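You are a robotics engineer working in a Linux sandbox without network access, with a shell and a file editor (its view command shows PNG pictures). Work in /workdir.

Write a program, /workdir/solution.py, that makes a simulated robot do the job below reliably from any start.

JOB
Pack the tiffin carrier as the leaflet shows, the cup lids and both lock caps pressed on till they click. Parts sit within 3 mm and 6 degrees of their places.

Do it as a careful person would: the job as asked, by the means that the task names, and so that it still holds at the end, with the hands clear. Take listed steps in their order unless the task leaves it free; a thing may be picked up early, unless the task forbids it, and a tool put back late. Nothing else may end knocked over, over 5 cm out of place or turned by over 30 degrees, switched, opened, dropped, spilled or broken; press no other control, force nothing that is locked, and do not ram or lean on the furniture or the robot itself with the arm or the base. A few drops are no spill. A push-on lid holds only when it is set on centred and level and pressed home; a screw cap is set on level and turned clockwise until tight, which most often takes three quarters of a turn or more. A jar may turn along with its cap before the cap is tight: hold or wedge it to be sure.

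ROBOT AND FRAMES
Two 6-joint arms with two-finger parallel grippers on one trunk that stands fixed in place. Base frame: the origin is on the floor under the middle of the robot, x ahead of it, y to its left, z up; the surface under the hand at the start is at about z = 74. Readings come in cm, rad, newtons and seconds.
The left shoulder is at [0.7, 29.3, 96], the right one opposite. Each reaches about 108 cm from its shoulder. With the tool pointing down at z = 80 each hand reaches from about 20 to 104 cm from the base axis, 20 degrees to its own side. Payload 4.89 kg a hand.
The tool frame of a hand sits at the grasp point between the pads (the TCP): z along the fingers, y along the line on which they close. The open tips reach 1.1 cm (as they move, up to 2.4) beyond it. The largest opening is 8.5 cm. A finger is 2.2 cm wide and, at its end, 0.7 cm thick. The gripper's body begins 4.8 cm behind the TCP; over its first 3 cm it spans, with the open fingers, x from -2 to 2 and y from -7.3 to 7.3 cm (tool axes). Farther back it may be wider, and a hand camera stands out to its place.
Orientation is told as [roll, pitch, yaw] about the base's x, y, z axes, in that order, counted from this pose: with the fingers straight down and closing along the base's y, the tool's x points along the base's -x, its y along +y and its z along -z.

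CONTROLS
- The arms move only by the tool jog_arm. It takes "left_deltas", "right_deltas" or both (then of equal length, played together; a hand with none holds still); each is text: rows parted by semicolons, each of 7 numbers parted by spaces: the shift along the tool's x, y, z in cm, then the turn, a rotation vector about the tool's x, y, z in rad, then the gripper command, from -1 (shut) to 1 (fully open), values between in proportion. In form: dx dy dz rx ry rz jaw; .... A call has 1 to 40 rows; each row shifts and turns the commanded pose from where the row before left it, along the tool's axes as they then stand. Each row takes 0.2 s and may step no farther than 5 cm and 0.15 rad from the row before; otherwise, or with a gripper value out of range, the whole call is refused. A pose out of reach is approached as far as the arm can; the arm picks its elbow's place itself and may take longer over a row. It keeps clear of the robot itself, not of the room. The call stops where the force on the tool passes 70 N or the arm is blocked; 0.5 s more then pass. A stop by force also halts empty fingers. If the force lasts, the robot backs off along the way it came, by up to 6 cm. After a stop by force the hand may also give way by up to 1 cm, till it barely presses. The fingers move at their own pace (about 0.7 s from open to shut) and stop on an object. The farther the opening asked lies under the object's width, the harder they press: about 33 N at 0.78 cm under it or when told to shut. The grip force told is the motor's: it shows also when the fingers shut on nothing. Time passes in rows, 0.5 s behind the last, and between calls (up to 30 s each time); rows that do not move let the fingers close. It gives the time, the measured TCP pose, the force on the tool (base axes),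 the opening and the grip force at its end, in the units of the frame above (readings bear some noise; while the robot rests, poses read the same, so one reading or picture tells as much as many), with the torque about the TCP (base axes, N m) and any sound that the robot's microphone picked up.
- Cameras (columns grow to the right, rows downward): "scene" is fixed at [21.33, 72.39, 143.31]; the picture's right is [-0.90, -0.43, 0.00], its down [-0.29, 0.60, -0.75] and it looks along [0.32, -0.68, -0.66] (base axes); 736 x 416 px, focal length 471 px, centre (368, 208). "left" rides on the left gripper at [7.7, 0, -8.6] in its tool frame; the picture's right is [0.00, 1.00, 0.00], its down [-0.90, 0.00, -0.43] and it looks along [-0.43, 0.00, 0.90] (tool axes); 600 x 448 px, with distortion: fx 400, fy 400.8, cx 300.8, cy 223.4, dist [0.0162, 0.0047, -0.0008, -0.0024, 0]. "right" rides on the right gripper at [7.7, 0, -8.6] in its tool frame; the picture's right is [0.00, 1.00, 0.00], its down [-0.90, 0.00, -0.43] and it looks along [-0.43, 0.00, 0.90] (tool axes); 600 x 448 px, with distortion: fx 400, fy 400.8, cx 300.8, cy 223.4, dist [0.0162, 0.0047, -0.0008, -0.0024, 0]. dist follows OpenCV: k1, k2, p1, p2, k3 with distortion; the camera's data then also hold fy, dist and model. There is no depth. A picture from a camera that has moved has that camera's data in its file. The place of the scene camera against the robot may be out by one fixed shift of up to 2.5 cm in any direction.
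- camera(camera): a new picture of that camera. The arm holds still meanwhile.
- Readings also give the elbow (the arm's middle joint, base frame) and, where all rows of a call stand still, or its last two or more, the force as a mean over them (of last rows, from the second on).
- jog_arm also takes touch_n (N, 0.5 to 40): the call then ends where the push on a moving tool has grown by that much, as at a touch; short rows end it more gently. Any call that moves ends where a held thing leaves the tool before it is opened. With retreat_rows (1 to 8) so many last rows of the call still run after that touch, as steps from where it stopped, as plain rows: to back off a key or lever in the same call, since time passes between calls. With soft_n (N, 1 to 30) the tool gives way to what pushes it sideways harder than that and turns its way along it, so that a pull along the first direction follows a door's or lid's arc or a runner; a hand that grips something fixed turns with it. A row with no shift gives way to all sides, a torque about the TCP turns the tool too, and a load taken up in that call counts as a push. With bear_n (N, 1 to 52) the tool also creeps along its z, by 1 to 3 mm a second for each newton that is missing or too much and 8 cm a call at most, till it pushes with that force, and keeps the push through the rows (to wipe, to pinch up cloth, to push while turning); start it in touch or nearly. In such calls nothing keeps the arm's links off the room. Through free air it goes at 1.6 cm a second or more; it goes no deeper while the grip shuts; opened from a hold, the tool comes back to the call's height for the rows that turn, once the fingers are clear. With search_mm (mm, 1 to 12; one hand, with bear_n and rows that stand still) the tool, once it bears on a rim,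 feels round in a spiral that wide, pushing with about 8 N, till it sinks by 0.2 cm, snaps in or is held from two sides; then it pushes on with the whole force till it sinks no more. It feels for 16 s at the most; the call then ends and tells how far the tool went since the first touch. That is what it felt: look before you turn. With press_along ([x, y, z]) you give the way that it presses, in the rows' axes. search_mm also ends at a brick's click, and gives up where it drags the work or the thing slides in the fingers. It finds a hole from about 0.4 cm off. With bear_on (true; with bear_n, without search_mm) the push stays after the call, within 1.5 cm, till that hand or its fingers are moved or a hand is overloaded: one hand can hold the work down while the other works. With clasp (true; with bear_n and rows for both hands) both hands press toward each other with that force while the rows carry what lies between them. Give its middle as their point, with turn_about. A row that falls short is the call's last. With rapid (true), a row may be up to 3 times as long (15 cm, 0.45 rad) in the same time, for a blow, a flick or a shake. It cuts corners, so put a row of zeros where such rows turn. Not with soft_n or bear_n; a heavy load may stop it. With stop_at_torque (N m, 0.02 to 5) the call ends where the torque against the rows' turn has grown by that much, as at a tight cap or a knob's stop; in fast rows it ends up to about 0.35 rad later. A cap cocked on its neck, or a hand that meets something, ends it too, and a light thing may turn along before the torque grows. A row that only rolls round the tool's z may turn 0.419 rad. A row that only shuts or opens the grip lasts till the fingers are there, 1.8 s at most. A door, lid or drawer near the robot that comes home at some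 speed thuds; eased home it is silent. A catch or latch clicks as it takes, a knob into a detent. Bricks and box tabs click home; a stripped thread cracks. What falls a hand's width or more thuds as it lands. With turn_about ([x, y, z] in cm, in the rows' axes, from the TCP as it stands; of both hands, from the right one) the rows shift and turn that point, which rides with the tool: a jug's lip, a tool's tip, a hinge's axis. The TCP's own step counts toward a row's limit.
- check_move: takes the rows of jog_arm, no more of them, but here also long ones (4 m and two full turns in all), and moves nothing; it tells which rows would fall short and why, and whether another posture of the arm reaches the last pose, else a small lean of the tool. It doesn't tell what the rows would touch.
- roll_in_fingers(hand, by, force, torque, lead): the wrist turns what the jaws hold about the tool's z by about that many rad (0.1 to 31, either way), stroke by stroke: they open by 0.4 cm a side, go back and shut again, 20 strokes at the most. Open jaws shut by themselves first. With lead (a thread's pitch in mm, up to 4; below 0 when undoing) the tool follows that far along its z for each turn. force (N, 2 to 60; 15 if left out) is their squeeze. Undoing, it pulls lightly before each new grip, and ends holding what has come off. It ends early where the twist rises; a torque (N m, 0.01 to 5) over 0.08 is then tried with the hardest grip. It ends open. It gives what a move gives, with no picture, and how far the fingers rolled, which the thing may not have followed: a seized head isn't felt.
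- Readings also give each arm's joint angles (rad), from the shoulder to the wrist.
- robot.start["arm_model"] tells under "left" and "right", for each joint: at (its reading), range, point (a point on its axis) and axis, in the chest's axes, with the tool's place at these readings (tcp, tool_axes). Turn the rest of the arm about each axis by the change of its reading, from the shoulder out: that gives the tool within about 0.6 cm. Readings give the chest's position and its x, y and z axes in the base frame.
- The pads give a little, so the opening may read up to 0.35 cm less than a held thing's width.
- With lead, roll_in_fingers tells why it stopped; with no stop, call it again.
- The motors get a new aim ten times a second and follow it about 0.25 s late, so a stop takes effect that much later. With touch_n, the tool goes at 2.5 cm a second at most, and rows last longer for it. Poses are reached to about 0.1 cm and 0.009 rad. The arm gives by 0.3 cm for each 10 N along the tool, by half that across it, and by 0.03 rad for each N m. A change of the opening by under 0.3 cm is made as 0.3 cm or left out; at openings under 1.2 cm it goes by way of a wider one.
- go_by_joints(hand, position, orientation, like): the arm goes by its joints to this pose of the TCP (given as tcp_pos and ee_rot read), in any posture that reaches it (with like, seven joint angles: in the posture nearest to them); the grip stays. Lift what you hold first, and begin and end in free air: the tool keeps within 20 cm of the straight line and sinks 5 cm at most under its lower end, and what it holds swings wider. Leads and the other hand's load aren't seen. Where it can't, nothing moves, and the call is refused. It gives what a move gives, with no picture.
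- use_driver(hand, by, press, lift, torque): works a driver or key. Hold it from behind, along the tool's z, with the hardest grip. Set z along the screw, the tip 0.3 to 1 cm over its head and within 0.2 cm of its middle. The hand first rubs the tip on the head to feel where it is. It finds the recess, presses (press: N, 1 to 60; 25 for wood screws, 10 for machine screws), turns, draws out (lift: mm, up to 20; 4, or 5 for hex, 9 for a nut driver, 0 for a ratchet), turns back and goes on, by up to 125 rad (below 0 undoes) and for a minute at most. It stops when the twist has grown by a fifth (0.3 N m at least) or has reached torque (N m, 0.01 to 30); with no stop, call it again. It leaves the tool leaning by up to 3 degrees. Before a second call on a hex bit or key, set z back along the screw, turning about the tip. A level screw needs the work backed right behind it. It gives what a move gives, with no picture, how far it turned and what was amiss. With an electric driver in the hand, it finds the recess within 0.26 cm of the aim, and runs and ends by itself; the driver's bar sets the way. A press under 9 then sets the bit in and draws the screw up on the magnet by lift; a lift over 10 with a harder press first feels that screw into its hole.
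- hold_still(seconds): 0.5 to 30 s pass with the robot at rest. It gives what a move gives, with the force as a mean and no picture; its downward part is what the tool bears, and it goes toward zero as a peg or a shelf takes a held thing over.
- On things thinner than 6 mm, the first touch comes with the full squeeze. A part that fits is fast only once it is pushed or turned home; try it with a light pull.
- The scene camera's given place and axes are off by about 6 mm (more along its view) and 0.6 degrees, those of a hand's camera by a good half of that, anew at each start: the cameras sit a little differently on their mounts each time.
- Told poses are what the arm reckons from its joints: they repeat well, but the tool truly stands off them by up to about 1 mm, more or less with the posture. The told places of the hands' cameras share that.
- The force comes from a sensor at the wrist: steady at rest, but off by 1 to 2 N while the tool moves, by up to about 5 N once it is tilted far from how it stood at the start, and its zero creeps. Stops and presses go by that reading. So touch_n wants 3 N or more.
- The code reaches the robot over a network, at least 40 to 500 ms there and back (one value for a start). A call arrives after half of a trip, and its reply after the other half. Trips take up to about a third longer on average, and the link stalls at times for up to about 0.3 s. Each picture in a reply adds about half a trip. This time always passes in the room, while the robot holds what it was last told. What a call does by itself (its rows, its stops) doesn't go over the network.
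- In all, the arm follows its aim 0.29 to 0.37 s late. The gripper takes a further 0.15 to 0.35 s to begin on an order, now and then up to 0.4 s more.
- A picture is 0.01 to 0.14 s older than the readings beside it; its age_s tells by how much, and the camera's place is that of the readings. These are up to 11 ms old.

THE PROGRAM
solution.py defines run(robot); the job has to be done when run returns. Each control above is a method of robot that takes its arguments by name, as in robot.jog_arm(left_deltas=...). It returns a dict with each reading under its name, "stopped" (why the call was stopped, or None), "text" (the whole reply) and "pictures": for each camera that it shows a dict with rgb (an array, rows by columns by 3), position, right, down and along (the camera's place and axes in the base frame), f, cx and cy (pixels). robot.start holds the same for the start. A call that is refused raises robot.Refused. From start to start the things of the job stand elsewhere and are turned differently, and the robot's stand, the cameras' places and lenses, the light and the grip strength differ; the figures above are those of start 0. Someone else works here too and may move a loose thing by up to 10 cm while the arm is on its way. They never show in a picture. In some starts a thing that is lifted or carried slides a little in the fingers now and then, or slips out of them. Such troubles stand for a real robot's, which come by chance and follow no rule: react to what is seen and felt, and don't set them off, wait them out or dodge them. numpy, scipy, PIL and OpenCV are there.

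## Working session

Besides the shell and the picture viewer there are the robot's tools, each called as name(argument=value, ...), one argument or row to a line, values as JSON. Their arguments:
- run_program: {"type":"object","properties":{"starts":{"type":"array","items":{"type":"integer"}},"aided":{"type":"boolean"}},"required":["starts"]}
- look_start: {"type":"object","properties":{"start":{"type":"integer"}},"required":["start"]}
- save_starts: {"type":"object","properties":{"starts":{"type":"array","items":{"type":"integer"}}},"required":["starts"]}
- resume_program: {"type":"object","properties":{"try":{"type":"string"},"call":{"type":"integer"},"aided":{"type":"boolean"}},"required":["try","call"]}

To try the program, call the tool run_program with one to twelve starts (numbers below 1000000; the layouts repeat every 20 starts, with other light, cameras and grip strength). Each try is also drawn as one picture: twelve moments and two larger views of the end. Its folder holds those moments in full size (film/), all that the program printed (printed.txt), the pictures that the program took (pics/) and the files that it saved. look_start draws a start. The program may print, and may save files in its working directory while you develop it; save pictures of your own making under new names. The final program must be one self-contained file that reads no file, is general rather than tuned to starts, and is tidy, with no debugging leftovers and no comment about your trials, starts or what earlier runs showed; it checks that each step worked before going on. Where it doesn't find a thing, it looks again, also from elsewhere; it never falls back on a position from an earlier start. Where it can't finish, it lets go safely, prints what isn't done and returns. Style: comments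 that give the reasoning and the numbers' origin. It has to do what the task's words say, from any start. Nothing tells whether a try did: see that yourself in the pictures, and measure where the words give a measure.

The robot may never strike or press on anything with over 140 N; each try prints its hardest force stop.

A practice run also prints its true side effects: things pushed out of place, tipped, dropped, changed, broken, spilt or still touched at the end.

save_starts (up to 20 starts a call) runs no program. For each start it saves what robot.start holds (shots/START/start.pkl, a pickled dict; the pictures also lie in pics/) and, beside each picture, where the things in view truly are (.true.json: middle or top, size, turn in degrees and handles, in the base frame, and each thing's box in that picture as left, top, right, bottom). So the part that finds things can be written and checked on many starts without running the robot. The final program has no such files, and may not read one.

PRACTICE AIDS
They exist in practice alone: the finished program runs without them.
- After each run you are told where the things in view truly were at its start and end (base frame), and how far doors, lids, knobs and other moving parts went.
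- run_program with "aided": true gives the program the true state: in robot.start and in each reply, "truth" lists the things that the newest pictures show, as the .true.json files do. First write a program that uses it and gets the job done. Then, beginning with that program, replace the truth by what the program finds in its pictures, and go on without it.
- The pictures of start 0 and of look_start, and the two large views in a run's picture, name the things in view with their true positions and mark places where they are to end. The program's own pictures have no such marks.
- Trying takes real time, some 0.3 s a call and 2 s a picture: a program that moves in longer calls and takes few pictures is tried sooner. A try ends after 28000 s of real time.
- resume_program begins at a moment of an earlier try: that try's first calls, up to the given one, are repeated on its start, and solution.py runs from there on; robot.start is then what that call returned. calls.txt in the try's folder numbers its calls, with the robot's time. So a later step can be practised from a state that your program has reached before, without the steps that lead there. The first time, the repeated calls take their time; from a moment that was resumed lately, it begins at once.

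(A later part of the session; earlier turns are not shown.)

```bash
cd /workdir && cat src/70_job.py
```

```text
# ---------------------------------------------------------------------------- the job

# The leaflet's steps after the frame, in its order, with each part's place in the frame's axes.
# The frame's plate is 1.3 high, each tier adds 4.7 and has a floor of 0.5.
STEPS = (
    (GREEN_TIER, [shift(z=1.3)]),
    (CUP, [shift(x, y, 1.8) for x, y in CUP_SEATS]),
    (LID, [shift(x, y, 3.8) for x, y in CUP_SEATS]),
    (CREAM_TIER, [shift(z=6.0)]),
    (ROTI, [shift(0, y, 6.5) for y in (-2.5, 2.5)]),
    (PINK_TIER, [shift(z=10.7)]),
    (VADAI, [shift(x, y, 11.2) for x, y in VADAI_SEATS]),
    (COVER, [shift(z=15.3)]),
    (HANDLE, [shift(z=15.3)]),
    (CAP, [shift(x, 0, 17.6) @ inverse(CAP.lying) for x in (-ROD_X, ROD_X)]),
)

FARTHEST = 87  # with the frame farther than this from both shoulders, the planner can't reach every seat

Stance = collections.namedtuple("Stance", "cost tool opening")
Plan = collections.namedtuple("Plan", "cost arm part grasp pick put key")
NO_STANCE = Stance(math.inf, None, None)


class Packer(Bench):
    """Carries out the leaflet's steps."""

    def __init__(self, robot):
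        super().__init__(robot)
        self.failures = collections.Counter()  # by a plan's key, so that a new try goes about it differently
        self.carries = collections.Counter()   # how often each part was put in

    # ---- planning

    def rise(self, kind, place):
        """How far a part has to go straight up from a place before it is free to travel."""
        if not self.in_carrier(kind, place):
            return 5.0
        return max(5.0, self.frame.pose[2, 3] + ROD_TOP + 0.7 - moved(place, kind.shell)[:, 2].min())

    def stances(self, arm, part, place, plays=None):
        """For each of the kind's grasps, the best way to hold the part at a place and to open by one of these plays."""
        kind, rise = part.kind, self.rise(part.kind, place)
        plays = plays or (kind.play, 0.45, 0.25)
        room = functools.lru_cache(None)(lambda opening: self.room(arm, opening, part))
        stances = []
        for grasp in kind.grasps():
            best = NO_STANCE
            for tool in (place @ spin @ grasp.tool for spin in kind.spins()):
                # Shut, the hand goes straight up or down; level pads bear the weight best.
                shut = room(grasp.width).strain(tool, rise) / 2 + 5 * abs(tool[2, 1])
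                for play in plays:
                    cost, opening = shut + 6 * max(0, min(0.6, plays[0]) - play), grasp.width + 2 * play
                    if cost < best.cost:
                        cost += room(opening).strain(tool, rise, backed)
                    if cost < best.cost:
                        best = Stance(cost, tool, opening)
            stances.append(best)
        return stances

    def puts(self, arm, part, goal):
        """The stances at a seat. Inside a tier the fingers open by little, lest they shove it along its wall."""
        kind = part.kind
        has_twin = kind is ROTI and any(other.kind is ROTI for other in self.packed)
        return self.stances(arm, part, raised(goal, kind.drop_beside_twin if has_twin else kind.drop),
                            None if kind.threaded else (0.35, 0.25))

    def combine(self, arm, part, picks, puts):
        return min((Plan(grasp.cost + pick.cost + put.cost + 1.5 * self.failures[arm, part, number],
                         arm, part, grasp, pick, put, (arm, part, number))
                    for number, (grasp, pick, put) in enumerate(zip(part.kind.grasps(), picks, puts))),
                   key=lambda plan: plan.cost)

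    def plan(self, arms, parts, goal):
        """The cheapest way for one of the arms to carry one of the parts straight to the goal."""
        plans = []
        for arm in arms:
            puts = self.puts(arm, parts[0], goal)
            plans += [self.combine(arm, part, self.stances(arm, part, part.pose), puts) for part in parts]
        return min(plans, key=lambda plan: plan.cost + (plan.arm is not self.carrier_seen_by))

    def pick_cost(self, part):
        return min(grasp.cost + stance.cost for arm in self.arms
                   for grasp, stance in zip(part.kind.grasps(), self.stances(arm, part, part.pose)))

    def free_places(self, part, way):
        """Places on the board with room for the fingers and the part as it lies in this way; the handiest first."""
        kind = part.kind
        half = np.divide(Board.size, 2) - (3.5 if kind in TIERS else kind.radius + 0.5)  # a tier may overhang the edge
        spots = moved(self.board.pose, [(x, y, 1.0) for x in np.arange(-half[0], half[0], 3)
                                        for y in np.arange(-half[1], half[1], 3)])
        berth = circle(ROD_X + 2, middle=self.frame.pose[:2, 3])  # keeps the hand's body off the full carrier
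        others = np.vstack([berth] + [other.shell for other in self.parts + self.pins if other is not part])[:, :2]
        for spot in sorted(spots, key=lambda spot: length(spot[:2] - (55, 0))):
            for yaw in range(0, 360 if way % 2 or kind is CAP else kind.spin, 45):
                place = kind.resting(way, spot, yaw)
                room = length(others[:, None] - moved(place, kind.shell[::3])[:, :2], axis=2).min()
                if room > 2.5 and gap_between(place, self.frame.pose) > ROD_X + 2:
                    yield place

    def plan_relay(self, part, goal):
        """A carry to a free place on the board, from where the part can go to the goal or be righted further."""
        def cheapest(starts, ends):
            return min(map(self.combine, self.arms, [part] * 2, starts, ends), key=lambda plan: plan.cost)

        kind, best, best_cost = part.kind, None, math.inf
        now = kind.rest_of(part.pose)[0]
        picks = [self.stances(arm, part, part.pose) for arm in self.arms]
        puts = [self.puts(arm, part, goal) for arm in self.arms]
        # What leans on something may have to be laid down first.
        leans = angle_between(part.pose[:3, 2], kind.levelled(part.pose)[:3, 2]) > 25 and len(kind.rests) > 1
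        for way in sorted({kind.righted[now], now, 1 if leans else now}):
            places = (place for place in self.free_places(part, way) if way != now or gap_between(place, part.pose) > 4)
            for tried, place in zip(range(32), places):
                there = [self.stances(arm, part, place) for arm in self.arms]
                first, second = cheapest(picks, there), cheapest(there, puts)
                if way and second.cost > TOO_HARD:
                    righted = kind.resting(kind.righted[way], (*place[:2, 3], BOARD), kind.rest_of(place)[1])
                    second = cheapest(there, [self.stances(arm, part, righted) for arm in self.arms])
                if first.cost + second.cost < best_cost:
                    best, best_cost = first, first.cost + second.cost
                if best and best_cost - best.grasp.cost < 8 + tried / 2:
                    break
            if best:
                return best
        raise Setback(f"no hand can bring the {kind.name} to its place")

    # ---- picking and placing

    def take_hold(self, plan):
        """Closes the fingers on the part. Gives how far they then have to rise."""
        arm, part, kind = plan.arm, plan.part, plan.part.kind
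        hold, rise = inverse(plan.grasp.tool), self.rise(kind, part.pose)
        self.set_fingers(arm, plan.pick.opening)
        self.travel(arm, backed(plan.pick.tool, rise))
        if rise > 5:
            arm.move(backed(plan.pick.tool, 5), step=2.0)
        # A last look: from here the hand only goes straight down, so little of the arm's error is left.
        shots = self.amid_tiers(kind, [arm.shoot()])
        place, score = fit(kind, plan.pick.tool @ hold, shots, spread(0.3, 0.3, 0, 0, 0, 2))
        if score < (0.35 if kind is CUP else 0.55):  # a cup that is grey on grey gives 0.45, one that is gone 0.15
            raise Setback(f"the {kind.name} is no longer under the hand")
        part.pose, tool = place, place @ plan.grasp.tool
        arm.move(backed(tool, 4.5), step=1.0)
        try:
            if arm.feel_to(tool) > 0.3:
                raise Setback(f"the fingers met something on their way to the {kind.name}")
            if not arm.close_on(kind, plan.grasp.width):
                raise Setback(f"the fingers did not get hold of the {kind.name}")
        except Setback:
            self.let_go(arm, plan.pick.opening, rise)
            raise
        arm.load, arm.hold = part, hold
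        return rise

    def pick(self, plan):
        arm, part = plan.arm, plan.part
        rise = self.take_hold(plan)
        if part.kind is HANDLE and not self.pins:
            self.pins = [Part(Pins(), part.pose)]
        arm.move(raised(part.pose @ plan.grasp.tool, rise), step=1.0)
        if part.kind.soft:  # so light a grip may have left it behind unfelt
            self.check_hold(arm)

    def let_go(self, arm, opening, rise):
        if arm.load:
            arm.load.pose, arm.load = arm.aim @ arm.hold, None
        arm.grip(opening)
        arm.follow(arm.path_to(backed(arm.aim, 3), 0.6))
        arm.move(backed(arm.aim, rise - 3), step=2.0)

    def check_hold(self, arm):
        """Sees how the part sits in the fingers, where it may have slid. Gives the picture."""
        shot, kind = arm.shoot(), arm.load.kind
        pads = upright(moved(shot.tool, (0, moved(arm.hold, kind.middle)[1], tip_reach(arm.width) - 0.8)),
                       yaw_of(shot.tool @ turn("z", 90)) - 90)

        def slid(slack):
            guesses = [raised(pads @ turn("y", swing) @ inverse(pads) @ shot.tool @ arm.hold, -down)
                       for down in (0, 0.5, 1.0) for swing in {-slack[4], 0, slack[4]}]
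            return best_fit(kind, guesses, [shot], spread(*slack), 3, (24, 14, 8, 5, 3, 2), pads)

        # One picture tells a tilt only to some degrees, and a like part behind can mimic one,
        # so a tilt has to fit well and clearly better than none.
        place, score = slid(np.multiply(kind.slack, (1, 1, 1, 0, 0, 1)))
        tilted, tilted_score = slid(kind.slack)
        if tilted_score > max(score + 0.1, 0.7):
            place, score = tilted, tilted_score
        if score < 0.35:
            if arm.holds(kind):
                raise Setback(f"the {kind.name} is not seen in the fingers")
            raise Slipped(f"the {kind.name} is not in the fingers")
        arm.hold = inverse(shot.tool) @ place
        shot.hide(moved(place, kind.body))
        return shot

    def sight_seat(self, shot, kind, seat):
        """A seat's pose, by a picture that is taken over it with the load in the hand."""
        if kind is CAP:  # the handle has 2 mm of play on the rods, so it tells too little of the rod's tip
            offset = rod_tip_offset(shot, moved(self.frame.pose, (*moved(seat, CAP.middle)[:2], ROD_TOP)))
            if offset is not None:
                return shift(*offset) @ self.frame.pose @ seat
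        # A carrier that is elsewhere gives under 0.4. The cover may hide it altogether, and
        # then its place as measured before the pick has to do.
        if (self.fit_carrier([shot], spread(0.15, 0.15, 0, 0, 0, 0.7)) < 0.42
                and Match(shot, Carrier(self.packed), self.frame.pose, 3).enough_shown):
            raise Setback("the carrier is not seen under the hand")
        return self.frame.pose @ seat

    def hover(self, arm, seat, rise):
        """Holds the load straight over a seat, by what the pictures there show of both. Gives the seat's pose."""
        place = self.frame.pose @ seat
        for _ in range(3):
            tool = raised(place @ inverse(arm.hold), rise)
            if gap_between(tool, arm.aim) > 3:
                self.travel(arm, tool)
            else:
                arm.move(tool, step=1.5)
            place = self.sight_seat(self.check_hold(arm), arm.load.kind, seat)
            off = untwist(inverse(arm.aim) @ raised(place @ inverse(arm.hold), rise))
            if length(off[:3]) < 0.4 and length(off[3:]) < 0.06:
                break
        return place

    def put_in(self, plan):
        """Sets the load into its seat in the carrier and lets go."""
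        arm, kind = plan.arm, plan.part.kind
        seat = inverse(self.frame.pose) @ plan.put.tool @ inverse(plan.grasp.tool)
        high = self.rise(kind, self.frame.pose @ seat)
        low = high if kind.threaded else min(high, 5.5)
        # A cup has only 1.1 mm of play in its ring; where it meets the ring, it is tried all round.
        for nudge in [(0, 0, 0)] * 2 + list(circle(0.3 if kind.threaded else 0.15, count=6)[[0, 3, 1, 4, 2, 5]]):
            tool = shift(*nudge) @ self.hover(arm, seat, low) @ inverse(arm.hold)
            arm.move(raised(tool, low - 0.1), step=1.0)
            if self.lower(arm, tool, seat):
                self.let_go(arm, plan.put.opening, high)
                return
            arm.move(raised(tool, low), step=0.7)
        raise Setback(f"the {kind.name} does not go into its place")

    @staticmethod
    def lower(arm, tool, seat):
        """Takes the load down to its seat. False where something stops it on the way."""
        kind = arm.load.kind
        deeper = 0.0 if kind.drop else 0.3  # what is set down by touch is aimed a little into its seat
        if kind.eye is None:
            # A ring stops a cup 7 mm too high, a rim a lid 10 mm. An unpressed lid rests up to 5 mm high.
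            return arm.feel_to(raised(tool, -deeper)) < (0.38 if kind.drop else deeper + 0.56)
        # Slowly over the rods' pointed tips. Once 3 mm of them are in, a firmer push lets them guide it.
        left = arm.feel_to(raised(tool, ROD_TOP - 0.9 - moved(seat, kind.eye)[2]))
        if kind is CAP and 0 < left < 0.85:
            # The narrow bore catches on the tip when it is 1 mm off. Stirred by as much, it slides on.
            arm.bear([shift(*point) @ arm.aim for point in 2 * list(circle(0.1, count=8))], 6, -UP)
            arm.ease_off(0.3)
            return arm.aim[2, 3] < tool[2, 3] + 0.55
        return left < 0.65 and arm.feel_to(raised(tool, -deeper), 6.0) < deeper + 0.75

    def put_down(self, arm, place, opening):
        """Sets the load down by touch at a pose of it on the board, or where it was taken."""
        rise = self.rise(arm.load.kind, place)
        self.travel(arm, raised(place @ inverse(arm.hold), rise))
        try:
            self.check_hold(arm)
        except Slipped:
            raise
        except Setback:
            pass  # set down by touch, it comes to no harm wherever it is in the fingers
        tool = place @ inverse(arm.hold)
        arm.move(raised(tool, rise - 0.1), step=1.0)
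        arm.feel_to(raised(tool, -0.15 if arm.load.kind.soft else -0.3))
        self.let_go(arm, opening, rise)

    def unload(self, arm, opening):
        """Frees the hand: back where the load was taken, else at a free place, else straight down."""
        room = self.room(arm, opening, arm.load)
        places = self.free_places(arm.load, arm.load.kind.rest_of(arm.load.pose)[0])
        elsewhere = (place for place in itertools.islice(places, 60) if room.strain(place @ inverse(arm.hold), 5) < 5)
        for place in itertools.chain([arm.load.pose], itertools.islice(elsewhere, 3)):
            try:
                return self.put_down(arm, place, opening)
            except Slipped:
                raise
            except Setback:
                if not arm.load:
                    raise
        height = moved(arm.aim @ arm.hold, arm.load.kind.body)[:, 2].min() - TABLE
        arm.feel_to(raised(arm.aim, -height))
        self.let_go(arm, opening, max(5, height))

    def carry(self, plan):
        """Picks and places a part. Whatever goes wrong, the hand ends empty."""
        arm, part = plan.arm, plan.part
        goal = plan.put.tool @ inverse(plan.grasp.tool)
        try:
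            try:
                self.pick(plan)
                if self.in_carrier(part.kind, goal):
                    self.put_in(plan)
                    self.carries[part] += 1
                else:
                    self.put_down(arm, goal, plan.put.opening)
            except Setback as trouble:
                self.failures[plan.key] += 1
                if arm.load and not isinstance(trouble, Slipped):
                    self.unload(arm, plan.pick.opening)
                raise
        except Slipped:
            place = part.kind.levelled(arm.aim @ arm.hold)
            floor = goal[2, 3] - part.kind.drop if self.in_carrier(part.kind, place) else BOARD
            self.let_go(arm, plan.grasp.width + 0.5, max(5, BOARD + ROD_TOP + 3 - arm.aim[2, 3]))
            part.pose = raised(place, floor - place[2, 3])
            self.find(arm, part)  # before anything else, or a hand might run into it
            raise

    # ---- checking and pressing

    def goals(self, kind, seat):
        """Where a part belongs. Food has one place by the frame and one by its tier as that really sits."""
        if kind.threaded:
            return [self.frame.pose @ seat]
        in_tier = self.top_tier.pose @ raised(seat, -self.top_tier.seat[2, 3])
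        if kind is LID:
            cups = [part.pose for part in self.packed if part.kind is CUP]
            in_tier[:2, 3] = min(cups, key=lambda cup: gap_between(cup, in_tier))[:2, 3]
        return [in_tier, self.frame.pose @ seat] if kind in (ROTI, VADAI) else [in_tier]

    def goal(self, kind, seat):
        """Half way between the part's places."""
        goals = self.goals(kind, seat)
        return goals[0] @ twist(untwist(inverse(goals[0]) @ goals[-1]) / 2)

    def sits(self, part, seat):
        """Whether a part, as last measured, is at its place: within 3 mm and 6 degrees, less a margin."""
        kind, goal = part.kind, self.goal(part.kind, seat)
        aside = max(length((part.middle - moved(place, kind.middle))[:2]) for place in self.goals(kind, seat))
        swing = min(math.degrees(length(untwist(inverse(goal @ spin) @ part.pose)[3:])) for spin in kind.spins())
        if kind is CAP:  # till it is pressed, it may lean on its rod by twice as much
            swing = angle_between(part.pose[:3, 0], goal[:3, 0]) / 2
        elif kind is VADAI:  # down in its ring it can only lie flat, and its outline hardly tells a tilt
            swing = 0
        elif kind.spin < 180:
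            swing = angle_between(part.pose[:3, 2], goal[:3, 2])
        if swing > 5 or abs(part.middle - moved(goal, kind.middle))[2] > 0.4:
            return False
        if kind.threaded:  # so near, only the rods or the rim can hold it this high, and the frame may have slid
            return aside < (0.5 if kind is COVER else 0.9)
        # The measure scatters by 0.35 mm. Its margin is given up only where setting the part anew can't help.
        return aside < 0.23 or aside < 0.31 and (
            kind in (CUP, LID) or self.carries[part] > 3 or self.plan(self.arms, [part], goal).cost > TOO_HARD)

    def check(self, arm, part, seat):
        shots = self.find(arm, part)
        if not self.in_carrier(part.kind, part.pose):
            return False
        if not part.kind.threaded:
            self.fit_carrier(shots, spread(0.3, 0.3, 0.3, 0, 0, 2))
        return self.sits(part, seat)

    def press_stance(self, arm, part, top, opening, rise):
        """The best way for an arm to set its fingertips on a point."""
        room, best = self.room(arm, opening, part), NO_STANCE
        for yaw, lean in itertools.product(range(0, 360, 15), range(-24, 25, 6)):
            tool = shift(*top) @ turn("z", yaw) @ edge_pinch((0, 0, 0), opening, lean)
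            cost = abs(lean) / 4 + 3 * (lean != 0)  # flat fingertips keep it level
            if cost < best.cost:
                cost += room.strain(tool, rise)
            if cost < best.cost:
                best = Stance(cost, tool, opening)
        return best

    def reach_over(self, arm, part, top, opening, rise):
        """Brings fingertips to 12 mm over a point on a part. Gives their arm and its tool's pose at the point."""
        stances = {other: self.press_stance(other, part, top, opening, rise) for other in self.arms}
        arm = min(stances, key=lambda other: stances[other].cost + 2 * (other is not arm) + self.failures[other, part])
        self.failures[arm, part] += 1
        tool = stances[arm].tool
        if tool is None:
            raise Setback(f"no hand can press on the {part.kind.name}")
        self.set_fingers(arm, opening)
        self.travel(arm, raised(tool, rise))
        arm.move(raised(tool, 1.2), step=1.5)
        return arm, tool

    def coax(self, arm, part, goal):
        """Drags a part that lies askew in a tier toward its place, by fingertips that rest on it."""
        way, rise = (moved(goal, part.kind.middle) - part.middle) * (1, 1, 0), self.rise(part.kind, part.pose)
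        arm, tool = self.reach_over(arm, part, (*part.middle[:2], part.shell[:, 2].max()), 2.0, rise)
        if arm.feel_to(raised(tool, -1.5), 3.0):
            arm.bear(arm.path_to(shift(*unit(way) * min(1.5, length(way))) @ arm.aim, 0.1), 3, -UP)
        arm.ease_off(rise)

    def press(self, arm, part):
        """Presses a lid or a cap with the fingertips, harder and harder, till it clicks."""
        if part.kind is LID:
            top, opening, rise, push = part.middle + (0, 0, 0.8), 2.0, self.rise(LID, part.pose), -UP
        else:  # the rods stand outside the frame's foot, so the push aims inward or it would tip the frame
            top, opening, rise = part.middle + (0, 0, 1.05), 0.0, 2.0
            push = unit(-UP + 0.15 * unit((self.frame.pose[:3, 3] - top) * (1, 1, 0)))
        arm, tool = self.reach_over(arm, part, top, opening, rise)
        arm.clicked = False
        if 0 < arm.feel_to(raised(tool, -0.6)) < 1.1:
            # Under a fingertip's edge a cap cocks on its rod. Rocked by 2.5 mm, it passes through level.
            touch, sideways = arm.aim, tool[:3, 0] * (1, 1, 0) * 0.25 * (abs(tool[2, 0]) > 0.05)
            rocking = [shift(*sideways * math.sin(angle)) @ touch for angle in np.linspace(0, 2 * math.pi, 17)]
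            for force, rows in itertools.product((14, 24, 34, 43, 52), ([touch] * 6, rocking)):
                if not arm.clicked and (rows is not rocking or sideways.any()):
                    arm.bear(rows, force, push)
        arm.ease_off(3.5)  # the arm has given by up to 2.5 cm
        arm.shoot()
        arm.move(raised(tool, rise), step=2.0)
        if not arm.clicked:
            raise Setback(f"the {part.kind.name} did not click")

    # ---- the steps

    @staticmethod
    def overhangs(part, shell, height, inset):
        """Whether a part reaches in over another's outline by this much, above a height."""
        hull = cv2.convexHull(shell[:, :2].astype(np.float32))
        return any(cv2.pointPolygonTest(hull, (x, y), True) > inset for x, y, z in part.shell.tolist() if z > height)

    def gets_hemmed_in(self, part):
        """Whether a part that stands by the bare frame will be hard to take once the tiers are stacked on that."""
        if len(self.packed) > 1 or length(part.shell[:, :2] - self.frame.pose[:2, 3], axis=1).min() > ROD_X + 5:
            return False
        earlier = itertools.takewhile(lambda step: step[0] is not part.kind, STEPS)
        self.to_come = [Part(kind, self.frame.pose @ seats[0]) for kind, seats in earlier if kind in TIERS]
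        cost, self.to_come = self.pick_cost(part), []
        return cost > max(10, self.pick_cost(part) + 3)

    def make_way(self, arm, part, goal):
        """Sets aside the loose parts that a part would hit on its way up or down. Gives whether there were any."""
        others = [(other, seats[0]) for kind, seats in STEPS if kind is not part.kind for other in self.loose(kind)]
        for other, seat in others:
            if (self.overhangs(other, moved(goal, part.kind.shell), goal[2, 3], -0.3)
                    or self.overhangs(other, part.shell, part.middle[2] + 0.6, 0.2) or self.gets_hemmed_in(other)):
                self.find(arm, other)
                self.carry(self.plan_relay(other, self.frame.pose @ seat))
                return True
        return False

    def draw_near(self, arm, tier):
        """Slides the carrier nearer by its first tier, if it stands too far off to be filled. Gives whether it did."""
        def excess(step):
            return min(length((self.frame.pose[:3, 3] + step - at)[:2]) for at in SHOULDERS.values()) - FARTHEST

        if excess(0) < 0:
            return False
        plan = self.plan([arm], [tier], tier.pose)
        if plan.cost > TOO_HARD:
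            return False
        moving = np.vstack([self.frame.shell, tier.shell, circle(2, middle=plan.pick.tool[:2, 3])])
        others = KDTree(np.vstack([part.shell for part in self.parts if part not in (tier, self.frame)])[:, :2])
        free = [step for way in circle(0.5, count=24) for step in itertools.takewhile(
            lambda step: others.query((moving + step)[:, :2])[0].min() > 1, np.outer(range(1, 21), way))]
        step = min(free + [np.zeros(3)], key=lambda step: length(step) + 4 * max(0, excess(step) + 1.5))
        if length(step) < 1:
            return False
        rise = self.take_hold(plan)
        try:
            arm.feel_to(shift(*step) @ arm.aim, 12.0)  # it slides at 3 N
        finally:
            self.set_carrier(arm.aim @ arm.hold @ inverse(tier.pose) @ self.frame.pose)
            self.let_go(arm, plan.pick.opening, rise)
        return True

    def attempt(self, kind, seat):
        """One try at filling a seat. False where it only brought the part within reach."""
        self.search(kind)
        # A part that lies amiss in the carrier is in the way of any other, and a wide one hides the carrier.
        amiss = [part for part in self.loose(kind) if self.in_carrier(kind, part.pose)]
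        hidden = amiss and kind in (*TIERS, COVER)
        cost, arm, part, *_ = self.plan(self.arms, amiss or self.loose(kind), self.goal(kind, seat))
        if cost > TOO_HARD:  # perhaps only by the rough pose, so the nearer arm takes a close look
            arm = self.nearer_arm(part)
        elif self.carrier_seen_by is not arm and not hidden:
            self.find_carrier(arm)
        if not self.check(arm, part, seat):
            goal = self.goal(kind, seat)
            if self.make_way(arm, part, goal):
                return False
            plan = self.plan([arm], [part], goal)
            if plan.cost > TOO_HARD or self.carrier_seen_by is not arm:
                if amiss and not kind.threaded and self.pick_cost(part) == math.inf:
                    self.coax(arm, part, goal)
                elif hidden or self.plan(self.arms, [part], goal).cost > TOO_HARD:
                    self.carry(self.plan_relay(part, goal))
                return False
            self.carry(plan)
            if not self.check(arm, part, seat):
                raise Setback(f"the {kind.name} does not sit right")
        if kind is GREEN_TIER and self.draw_near(arm, part):
            return False
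        if kind in (LID, CAP):
            self.press(arm, part)
        if kind in TIERS:
            seat = self.seat_on_rods(arm, part, seat)
        elif kind in (COVER, HANDLE):  # from now on they are what shows of the carrier
            self.set_carrier(shift(*(part.pose[:2, 3] - self.frame.pose[:2, 3])) @ self.frame.pose)
        part.seat = seat if kind.threaded else inverse(self.frame.pose) @ part.pose
        part.pose = self.frame.pose @ part.seat
        self.packed.append(part)
        return True

    def fill(self, kind, seat):
        """Tries till a seat is filled and checked."""
        patience = 16
        while patience > 0:
            try:
                if self.attempt(kind, seat):
                    return
            except Setback as trouble:
                print(f"Trying again: {trouble}.")
                self.carrier_seen_by = None
            patience -= 6 if self.missing(kind) else 1  # the whole table has then been searched in vain
        raise Setback(f"the {kind.name} could not be packed")

    def recheck(self, kind, seats):
        """Goes over the food that went in first once more, as a later piece may have pushed it aside."""
        for part, seat in zip([part for part in self.packed if part.kind is kind], seats[:-1]):
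            self.packed.remove(part)
            part.seat = None
            self.fill(kind, seat)

    def stand_clear(self):
        for arm in self.arms:
            try:
                self.park(arm)
            except Setback as trouble:
                print(f"Not parked: {trouble}.")


def run(robot):
    """Does the job, or lets go and prints what is left of it."""
    packer = Packer(robot)
    try:
        packer.survey()
        for kind, seats in STEPS:
            for seat in seats:
                packer.fill(kind, seat)
            if kind in (ROTI, VADAI):
                packer.recheck(kind, seats)
        print("The tiffin carrier is packed.")
    except Setback as trouble:
        done = collections.Counter(part.kind for part in packer.packed)
        left = [f"{kind.count - done[kind]} {kind.name}" for kind, _ in STEPS if done[kind] < kind.count]
        print(f"Giving up: {trouble}. Not packed: {', '.join(left)}.")
    packer.stand_clear()
```

```bash
cd /workdir && cat src/00_head.py src/50_room.py && cat src/60_bench.py | head -250
```

```text
"""Packs the tiffin carrier in the order of its leaflet.

The hand cameras map the table and are calibrated on a tier. Every part is measured again by
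laying a model of its edges over two close pictures, carried by whichever arm and grasp have the
most room, set down by touch and checked in its seat. Lids and caps are pressed till they click.
A step that fails is tried again after a new look.

Lengths are in cm and poses are 4 x 4 matrices in the base frame, unless a comment says otherwise.
"""


# ---------------------------------------------------------------------------- keeping clear

# The hand behind its fingers, as boxes in the tool frame with 4 mm to spare: linkage, base,
# camera, and the plug box opposite the camera.
HAND_BOXES = np.array([(-2, 2, -7.3, 7.3, -11, -4.8), (-3.9, 3.9, -4.2, 4.2, -18, -7.8),
                       (3.5, 9.6, -1.6, 1.6, -13, -7), (-5.9, -3, -1.8, 1.8, -13, -8.8)]) + (-0.4, 0.4) * 3
LINK_RADIUS = 6.0


class Part:
    """One thing on the map."""

    def __init__(self, kind, place):
        self.kind, self.pose = kind, place
        self.seat = None  # once it is packed: its pose in the carrier's frame

    @property
    def middle(self):
        return moved(self.pose, self.kind.middle)

    @property
    def shell(self):
        return moved(self.pose, self.kind.shell)


def raised(frame, by):
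    return shift(z=by) @ frame


def backed(tool, by):
    """The tool drawn back as nearly straight up as keeps its fingers on both sides of a part.

    Fingers that lean by over 40 degrees may reach in under something, so they also draw back along themselves.
    """
    closing, fingers = tool[:3, 1], tool[:3, 2]
    return shift(*(by * unit(UP - closing * closing[2] - fingers * (fingers[2] > -0.77)))) @ tool


class Room:
    """What one arm has to keep clear of, at one opening and with or without a load."""

    def __init__(self, side, board, things, opening, load=None, hold=None):
        self.side, self.to_board = side, inverse(board.pose)
        self.points = np.vstack([thing.shell for thing in (board, *things)])
        self.tall = self.points[self.points[:, 2] > BOARD + 7]
        self.boxes = np.vstack([finger_boxes(opening), HAND_BOXES])
        corners = np.vstack([box_corners(box) for box in self.boxes])
        self.corners = np.vstack([corners, corners * (1, -1, 1)])
        self.hold = hold if load else None
        if load is not None:
            self.seen_from_above = KDTree(self.points[:, :2])
            self.load_box = np.c_[load.kind.shell.min(0), load.kind.shell.max(0)]
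            self.load_box[2, 0], self.load_radius = 0, load.kind.radius
            self.corners = np.vstack([self.corners, moved(hold, load.kind.body[::3])])

    def gap(self, tool, links):
        """The least distance from hand, load, wrist and forearm to anything; below 0 they overlap."""
        corners = moved(tool, self.corners)
        over_board = (abs(moved(self.to_board, corners)[:, :2]) < Board.bounds[-1, :2]).all(1)
        floor = np.where(over_board, BOARD, TABLE)
        gaps = [3.0, (corners[:, 2] - floor).min(), links[:, 2].min() - LINK_RADIUS - BOARD]
        near = self.points[((self.points > corners.min(0) - 3) & (self.points < corners.max(0) + 3)).all(1)]
        if len(near):
            local = moved(inverse(tool), near).T
            local[1] = abs(local[1])  # the hand is the same on both sides
            gaps.append(np.maximum(self.boxes.T[0::2, :, None] - local[:, None],
                                   local[:, None] - self.boxes.T[1::2, :, None]).max(0).min())
            if self.hold is not None:
                local = moved(inverse(tool @ self.hold), near)
                gaps.append(np.c_[self.load_box[:, 0] - local, local - self.load_box[:, 1],
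                                  length(local[:, :2], axis=1) - self.load_radius].max(1).min())
        tall = self.tall[self.tall[:, 2] > links[:, 2].min() - LINK_RADIUS - 3]
        if len(tall):
            gaps.append(length(tall[:, None] - links, axis=2).min() - LINK_RADIUS)
        return min(gaps)

    def gaps(self, tools):
        return np.array([self.gap(tool, links) for tool, links in zip(tools, posture(self.side, tools)[3])])

    def strain(self, tool, rise, way=raised):
        """The cost of coming down to a pose from `rise` above it; infinite where that can't be."""
        if tool[2, 2] > -0.25:  # the fingers have to point 15 degrees down at least
            return math.inf
        column = np.array([way(tool, by) for by in np.linspace(0, rise, 1 + math.ceil(rise / 2))])
        if not reachable(self.side, column).all():
            return math.inf
        span, roll, _, links = posture(self.side, column)
        gap = math.inf
        for step, step_links in zip(column, links):
            gap = min(gap, self.gap(step, step_links))
            if gap < 0.03:
                return math.inf
        return 6 * max(0, 0.5 - gap) + max(0, span.max() - 77) / 2 + abs(roll[0]) / 4

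    def lifted(self, tool, height, longest=80.6):
        """The pose at no less than this height, drawn in toward the shoulder till the arm's span is short enough."""
        tool = raised(tool, max(0, height - tool[2, 3]))
        for _ in range(30):
            span, _, bearing, _ = posture(self.side, tool[None])
            if span[0] < longest:
                break
            tool = shift(-math.cos(bearing[0]), -math.sin(bearing[0])) @ tool
        return tool

    def routes(self, start, goal, clear):
        """Lists of waypoints up, over and down. Between far places the tool keeps above a clear height."""
        lowest = max(start[2, 3], goal[2, 3], clear)
        if not clear or min(start[2, 3], goal[2, 3]) >= lowest - 3:
            yield [goal]
        for height in np.arange(lowest, max(lowest + 8, 114), 3.5):
            up, down = self.lifted(start, height), self.lifted(goal, height)
            yield [up, down, goal]
            back = start @ shift(z=-6)  # out from under something
            yield [back, self.lifted(back, height), down, goal]
            for span in (76, 70, 62):  # a leaning tool stretches the arm as it spins, so it may do that nearer in
                yield [up, self.lifted(up, 0, span), self.lifted(down, 0, span), down, goal]
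        if clear and self.hold is not None:  # a load keeps low till it is near, and may go in between the rods
            for more, aside in itertools.product((0, 2), lathe([(9, 0), (14, 0), (19, 0)], count=12)):
                over = raised(goal, more)
                near = shift(*aside) @ over
                yield [self.lifted(tool, clear + more) for tool in (start, raised(near, -30), near, over)] + [goal]

    def harm(self, tools, clear):
        """A cost for what a load could come to on this way: a long fall, onto something or off the board."""
        if self.hold is None:
            return 0
        spots = (tools @ self.hold)[:, :3, 3]
        over_things = self.seen_from_above.query(spots[:, :2])[0] < self.load_radius + 1
        off_board = (abs(moved(self.to_board, spots)[:, :2]) > Board.bounds[-1, :2]).any(1)
        return (np.maximum(0, tools[:, 2, 3] - clear) / 6 + 2 * (over_things | off_board)).sum()

    def route(self, start, goal, ceiling):
        """The best trade between a short way, a wide berth and little harm from a load that slips, or None."""
        ends = np.array([start, goal])
        end_gaps = np.minimum(self.gaps(ends) - 0.15, (0.4, 1))
        longest = max(80.7, posture(self.side, ends)[0][0] + 0.1)
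        clear = max(ceiling + tool[2, 3] - moved(tool, self.corners)[:, 2].min() for tool in ends)
        options, best, best_cost = [], None, math.inf
        for waypoints in self.routes(start, goal, clear if gap_between(start, goal) > 6 else 0):
            tools = np.vstack([glide(self.side, a, b, 1.5) for a, b in zip([start] + waypoints, waypoints)])
            options.append((len(tools) + self.harm(tools, clear), waypoints, tools))
        for cost, waypoints, tools in sorted(options, key=lambda option: option[0]):
            if cost >= best_cost or not reachable(self.side, tools[len(tools) > 3 and 3:], longest).all():
                continue
            # It keeps 1 cm off everything, except near the plumb line of the start or of a goal with less room.
            steps = np.diff(np.vstack([[start], tools]), axis=0)
            gain = 0.05 * np.cumsum(length(steps[:, :2, 3], axis=1) + 10 * length(steps[:, :3, :3], axis=(1, 2)))
            needed = np.minimum(1.0, np.minimum(end_gaps[0] + gain, end_gaps[1] + gain[-1] - gain))
            for tool, links, least in zip(tools, posture(self.side, tools)[3], needed):
                gap = self.gap(tool, links)
                cost += 10 * max(0, 2 - gap) ** 2 if gap > least else math.inf
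                if cost >= best_cost:
                    break
            else:
                best, best_cost = waypoints, cost
        return best

# ---------------------------------------------------------------------------- knowing where things are

class Carrier(Kind):
    """The frame with all that is packed so far, as one model made of what shows on top."""

    name, distance = "carrier", 29
    least_shown = 0.12  # a load hides most of it

    def __init__(self, packed):
        top = [part for part in packed if part.kind.threaded or part.kind is FRAME][-1]
        self.height = 2 * moved(top.seat, top.kind.middle)[2]
        self.whole, self.pieces = [top], np.zeros((0, 7))
        lids = [part for part in packed if part.kind in (COVER, HANDLE)]
        if lids or top is not packed[-1]:  # the tier's floor, or its rim too, is covered
            tier = [part for part in packed if part.kind in TIERS][-1]
            self.whole = lids
            # In the shadow of a held tier the navy rim stands out only by its colour.
            rim = edge(Tier.rim[:, :3], WARM)
            if top.kind not in (HANDLE, CAP):  # the handle's sleeves hide the eyes
                self.pieces = self.seated(tier, Tier.eyes if lids else np.vstack([rim, Tier.eyes]))

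    @staticmethod
    def seated(part, edges):
        return np.c_[moved(part.seat, edges[:, :3]), edges[:, 3:6] @ part.seat[:3, :3].T, edges[:, 6]]

    def edges(self, eye):
        return np.vstack([self.pieces] + [self.seated(part, part.kind.edges(moved(inverse(part.seat), eye)))
                                          for part in self.whole])


class Bench:
    """The two arms and the map of the work place, and all the ways of looking that keep it true."""

    def __init__(self, robot):
        self.arms = [Arm(robot, side) for side in ("left", "right")]
        self.board = Part(Board(), upright((70, 0, TABLE)))  # a stand-in until the first survey
        self.leaflet, self.pins, self.to_come = [], [], []
        self.parts, self.packed = [], []
        self.carrier_seen_by = None
        self.strays = {}  # the kinds of which one went astray, each with a height at which it may lie
        self.mirages = []  # finds that a close look did not bear out

    @property
    def frame(self):
        return self.packed[0]

    @property
    def top_tier(self):
        return next((part for part in self.packed[::-1] if part.kind in TIERS), None)

    @property
    def open_tiers(self):
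        return [part for part in self.parts if part.kind in TIERS and (part.seat is None or part is self.top_tier)]

    def loose(self, kind):
        return [part for part in self.parts if part.kind is kind and part.seat is None]

    def nearer_arm(self, part):
        return self.arms[int(part.pose[1, 3] < 0)]

    def in_carrier(self, kind, place):
        middle = moved(place, kind.middle)
        return (length(middle[:2] - self.frame.pose[:2, 3]) < ROD_X + 1
                and middle[2] > self.frame.pose[2, 3] + 0.7 + kind.middle[2])

    def room(self, arm, opening=None, without=None):
        """What the arm meets as it is, or, with an opening, what the bare hand would meet."""
        things = [part for part in self.parts + self.leaflet + self.pins + self.to_come
                  if part not in (without, arm.load)]
        if opening is None:
            return Room(arm.side, self.board, things, arm.opening, arm.load, arm.hold)
        return Room(arm.side, self.board, things, opening)

    # ---- moving about

    def route(self, arm, goal):
        # Any loose thing may have been moved unseen, so the way leads over the tallest of them:
        # the bare frame, then the handle, and in the end a cap on its end.
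        handle_is_off = any(part.kind is HANDLE for part in self.packed + [arm.load] if part)
        tallest = ROD_TOP if len(self.packed) < 2 else 2.1 if handle_is_off else HANDLE.height
        return self.room(arm).route(arm.aim, goal, BOARD + tallest + 1.5)

    def park(self, arm):
        """Out of the other arm's way, high up in front of the arm's own shoulder."""
        spot = shift(40, PARKED_Y * (1 if arm.side == "left" else -1), 110) @ DOWN
        if length(arm.aim[:3, 3] - spot[:3, 3]) > 1:
            self.travel(arm, spot, alone=False)

    def travel(self, arm, goal, alone=True):
        for other in self.arms:
            if alone and other is not arm:
                self.park(other)
        route = self.route(arm, goal)
        if route is None:
            raise Setback(f"the {arm.side} hand finds no free way")
        arm.move(*route, step=3.0 if arm.load else 4.5)

    def set_fingers(self, arm, opening):
        """Opens or shuts the empty hand, higher up if its fingers would meet something where it is."""
        if opening != arm.opening:
            rooms = [self.room(arm, width) for width in np.linspace(arm.opening, opening, 3)]
            column = np.array([rooms[0].lifted(raised(arm.aim, up), 0, 80.7) for up in range(0, 22, 3)])
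            level = np.argmax(np.min([room.gaps(column) for room in rooms], axis=0) > 0.6)
            if level:
                self.travel(arm, column[level])
            arm.grip(opening)

    def view(self, arm, target, distance, dislike, without=None):
        """Takes a picture from the free viewpoint that is least disliked.

        dislike(direction, tool) is a cost in degrees; the direction points from the target to the eye.
        """
        self.set_fingers(arm, FULL_OPENING)  # out of the picture's middle
        room = self.room(arm)
        screens = np.vstack([part.shell for part in self.parts if part is not without]) - target
        screens = screens[(screens[:, 2] > 1) & (length(screens, axis=1) < distance)]
        options = []
        for yaw, pitch, extra in itertools.product(range(-180, 180, 20), (-36, -24, -12, 0, 11, 21), (0, 4, 9)):
            tool = arm.viewpoint(target, distance + extra, yaw, pitch)
            direction = unit(moved(tool, arm.mount[:3, 3]) - target)
            in_the_way = (length(np.cross(screens, direction), axis=1) < 2.5).sum() if without else 0
            swing = math.degrees(length(untwist(inverse(arm.aim) @ tool)[3:]))
            options.append((dislike(direction, tool) + 2 * extra + swing / 12 + min(in_the_way, 40), tool))
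        options.sort(key=lambda option: option[0])
        tools = np.array([tool for _, tool in options])
        for tool in tools[reachable(arm.side, tools)]:
            if room.gaps(tool[None])[0] > 1.5 and self.route(arm, tool):
                self.travel(arm, tool)
                return arm.shoot()
        raise Setback(f"the {arm.side} hand finds no place to look from")

    def view_twice(self, arm, target, distance, part=None, apart=40):
        """One picture from above and one from aside, which together give height and tilt.

        A part that lies on its side is best seen from where its top faces.
        """
        face = part.pose[:3, 2] * (1, 1, 0) if part and part.kind is not CAP else np.zeros(3)
        first = self.view(arm, target, distance, lambda way, _: angle_between(way, UP), part)
        second = self.view(arm, target, distance, lambda way, _: (
            abs(angle_between(way, first.eye - target) - apart) + angle_between(way, UP) / 4 - 60 * way @ face), part)
        return [first, second]

    # ---- the whole table

    def sweep(self, yaw=0):
        """Overlapping pictures from 46 cm, by each arm of its half of the table."""
        shots = []
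        for arm, sign in zip(self.arms, (1, -1)):
            self.set_fingers(arm, FULL_OPENING)
            for x, y, pitch in ((60, 2, 12), (60, 26, 12), (60, 50, 12), (82, 50, 0), (82, 26, 0), (82, 2, 0)):
                tool = arm.viewpoint((x, sign * y, BOARD), 46, sign * yaw, pitch)
                self.travel(arm, self.room(arm).lifted(tool, 0))
                shots.append(arm.shoot())
        return shots

    def is_taken(self, kind, place):
        """True far off the board, on the leaflet, whose drawings mimic the parts, and where a known part stands."""
        leeway = 40 if kind in self.strays else 22
        if (abs(moved(inverse(self.board.pose), place[:3, 3])[:2]) > np.divide(Board.size, 2) + leeway).any():
            return True
        for leaflet in self.leaflet:
            behind, aside, _ = moved(inverse(leaflet.pose), place[:3, 3])
            if behind > -2.5 and abs(aside) < 22 + behind:
                return True
        if kind in self.strays:  # it may have fallen into or onto another part
            return any(length(part.middle - moved(place, kind.middle)) < 1.3 for part in self.parts + self.mirages)
        return any(length(part.shell[:, :2] - place[:2, 3], axis=1).min() < 1.0
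                   or gap_between(part.pose, place) < min(part.kind.radius, part.kind.distance / 5)
                   for part in self.parts if part.shell[:, 2].max() > place[2, 3] + 0.3)

    def missing(self, kind):
        return kind.count - sum(part.kind is kind for part in self.parts)

    def add_missing(self, kinds, shots):
        """Puts on the map what the pictures show of these kinds.

        Sunlight washes a colour out and shade blends it with the table's, so till the parts are
        found for sure, the limits are also tried narrower and wider. Such finds count for less.
        """
        found = collections.defaultdict(list)
        rounds = ((0, 0.75), (-0.05, 0.7), (0.07, 0.7), (0.14, 0.65), (0.22, 0.5))
        for (leeway, least), kind in itertools.product(rounds, kinds):
            lies = [(BOARD, 0)]
            if kind in self.strays:
                lies = itertools.product({BOARD, self.strays[kind]}, range(len(kind.rests)))
            if self.missing(kind):
                found[kind] += [(score - abs(leeway), place) for floor, way in lies
                                for score, place in detect(kind, shots, self.is_taken, floor, way, leeway)]
            for score, place in sorted(found[kind], key=lambda result: -result[0]):
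                if score > least and self.missing(kind) and not self.is_taken(kind, place):
                    self.parts.append(Part(kind, place))

    def map_out(self, shots, kinds):
        """Makes the map anew: the board, the leaflet and the parts of these kinds."""
        # In any light the board is redder than the table, by 5 on that channel's scale.
        contrast, place = find_rectangle(self.board.kind, shots, BOARD, lambda shot: shot.channels[RED].clip(-2, 5) / 5,
                                         lambda points: np.ones(len(points)))
        if contrast < 0.2:
            raise Setback("the work board was not found")
        self.board.pose = fit(self.board.kind, place, shots, spread(2, 2, 0, 0, 0, 3))[0]
        # Its known colour then tells each camera's tint. The redder half of the samples is bare board.
        spots = moved(self.board.pose, list(itertools.product(range(-16, 17), range(-43, 44), [1])))
        for arm in self.arms:
            seen = np.vstack([sample(shot.tinted, shot.project(spots))[shot.shows(spots), :2]
                              for shot in shots if shot.arm is arm])
            redness = seen @ (1, -1)
            arm.tint = np.median(seen[redness > np.median(redness)], axis=0) - Board.colour

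        def behind_board(points):
            behind, aside, _ = moved(inverse(self.board.pose), points).T
            return (behind > 16) & (behind < 38) & (abs(aside) < 40)

        contrast, place = find_rectangle(Leaflet(), shots, TABLE, lambda shot: shot.mask(Leaflet.colour), behind_board)
        self.leaflet = [Part(Leaflet(), place)] if contrast > 0.25 else []
        self.parts = []
        self.add_missing(kinds, shots)

    def calibrate(self, arm):
        """Finds how the camera truly sits on the hand, which is some millimetres off what is told.

        A tier is seen from all sides; only the true mount lets one pose of it fit every picture.
        """
        home = np.array([70, 15 if arm.side == "left" else -15, BOARD])
        tiers = sorted((part for part in self.parts if part.kind in TIERS), key=lambda part: length(part.middle - home))
        for tier in tiers * 2:
            shots, felt = [], []
            for yaw, pitch in ((0, 21), (0, -24), (-80, 0), (-140, 11), (80, 0), (140, 11)):
                wish = arm.viewpoint(tier.middle, 27, yaw, pitch)
                shots.append(self.view(arm, tier.middle, 27, lambda _, tool: 3 * math.degrees(
                    length(untwist(inverse(wish) @ tool)[3:]))))
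                felt.append(np.array(arm.reading("tcp_pos")))
            # The told camera and the told TCP differ by the told mount and by one fixed shift.
            turned = np.vstack([np.c_[shot.tool[:3, :3], np.eye(3)] for shot in shots])
            apart = np.concatenate([shot.told[:3, 3] - tcp for shot, tcp in zip(shots, felt)])
            arm.mount[:3, 3] = np.linalg.lstsq(turned, apart, rcond=None)[0][:3]
            start = fit(tier.kind, tier.pose, shots[:1], LEVEL, (30, 15, 8))[0]
            start = fit_any_yaw(tier.kind, start, shots[0], LEVEL)[0]
            place, change = start, np.r_[np.zeros(6), untwist(arm.correction)]
            for reach in (24, 16, 12, 8, 5, 3, 2, 2):
                matches = [Match(shot, tier.kind, place, reach) for shot in shots]
                levers = np.vstack([np.c_[m.levers(start), -m.levers(m.shot.camera)] for m in matches])
                change += robust_step(matches, levers, reach, np.r_[FREE, spread(0.5, 0.5, 0.5, 0.5, 0.5, 0.5)], change)
                place, arm.correction = start @ twist(change[:6]), twist(change[6:])
            if min(agreement([Match(shot, tier.kind, place, 3)]) for shot in shots) > 0.5:
                return
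            arm.correction = np.eye(4)
        raise Setback(f"the {arm.side} camera could not be calibrated")

    def survey(self):
```

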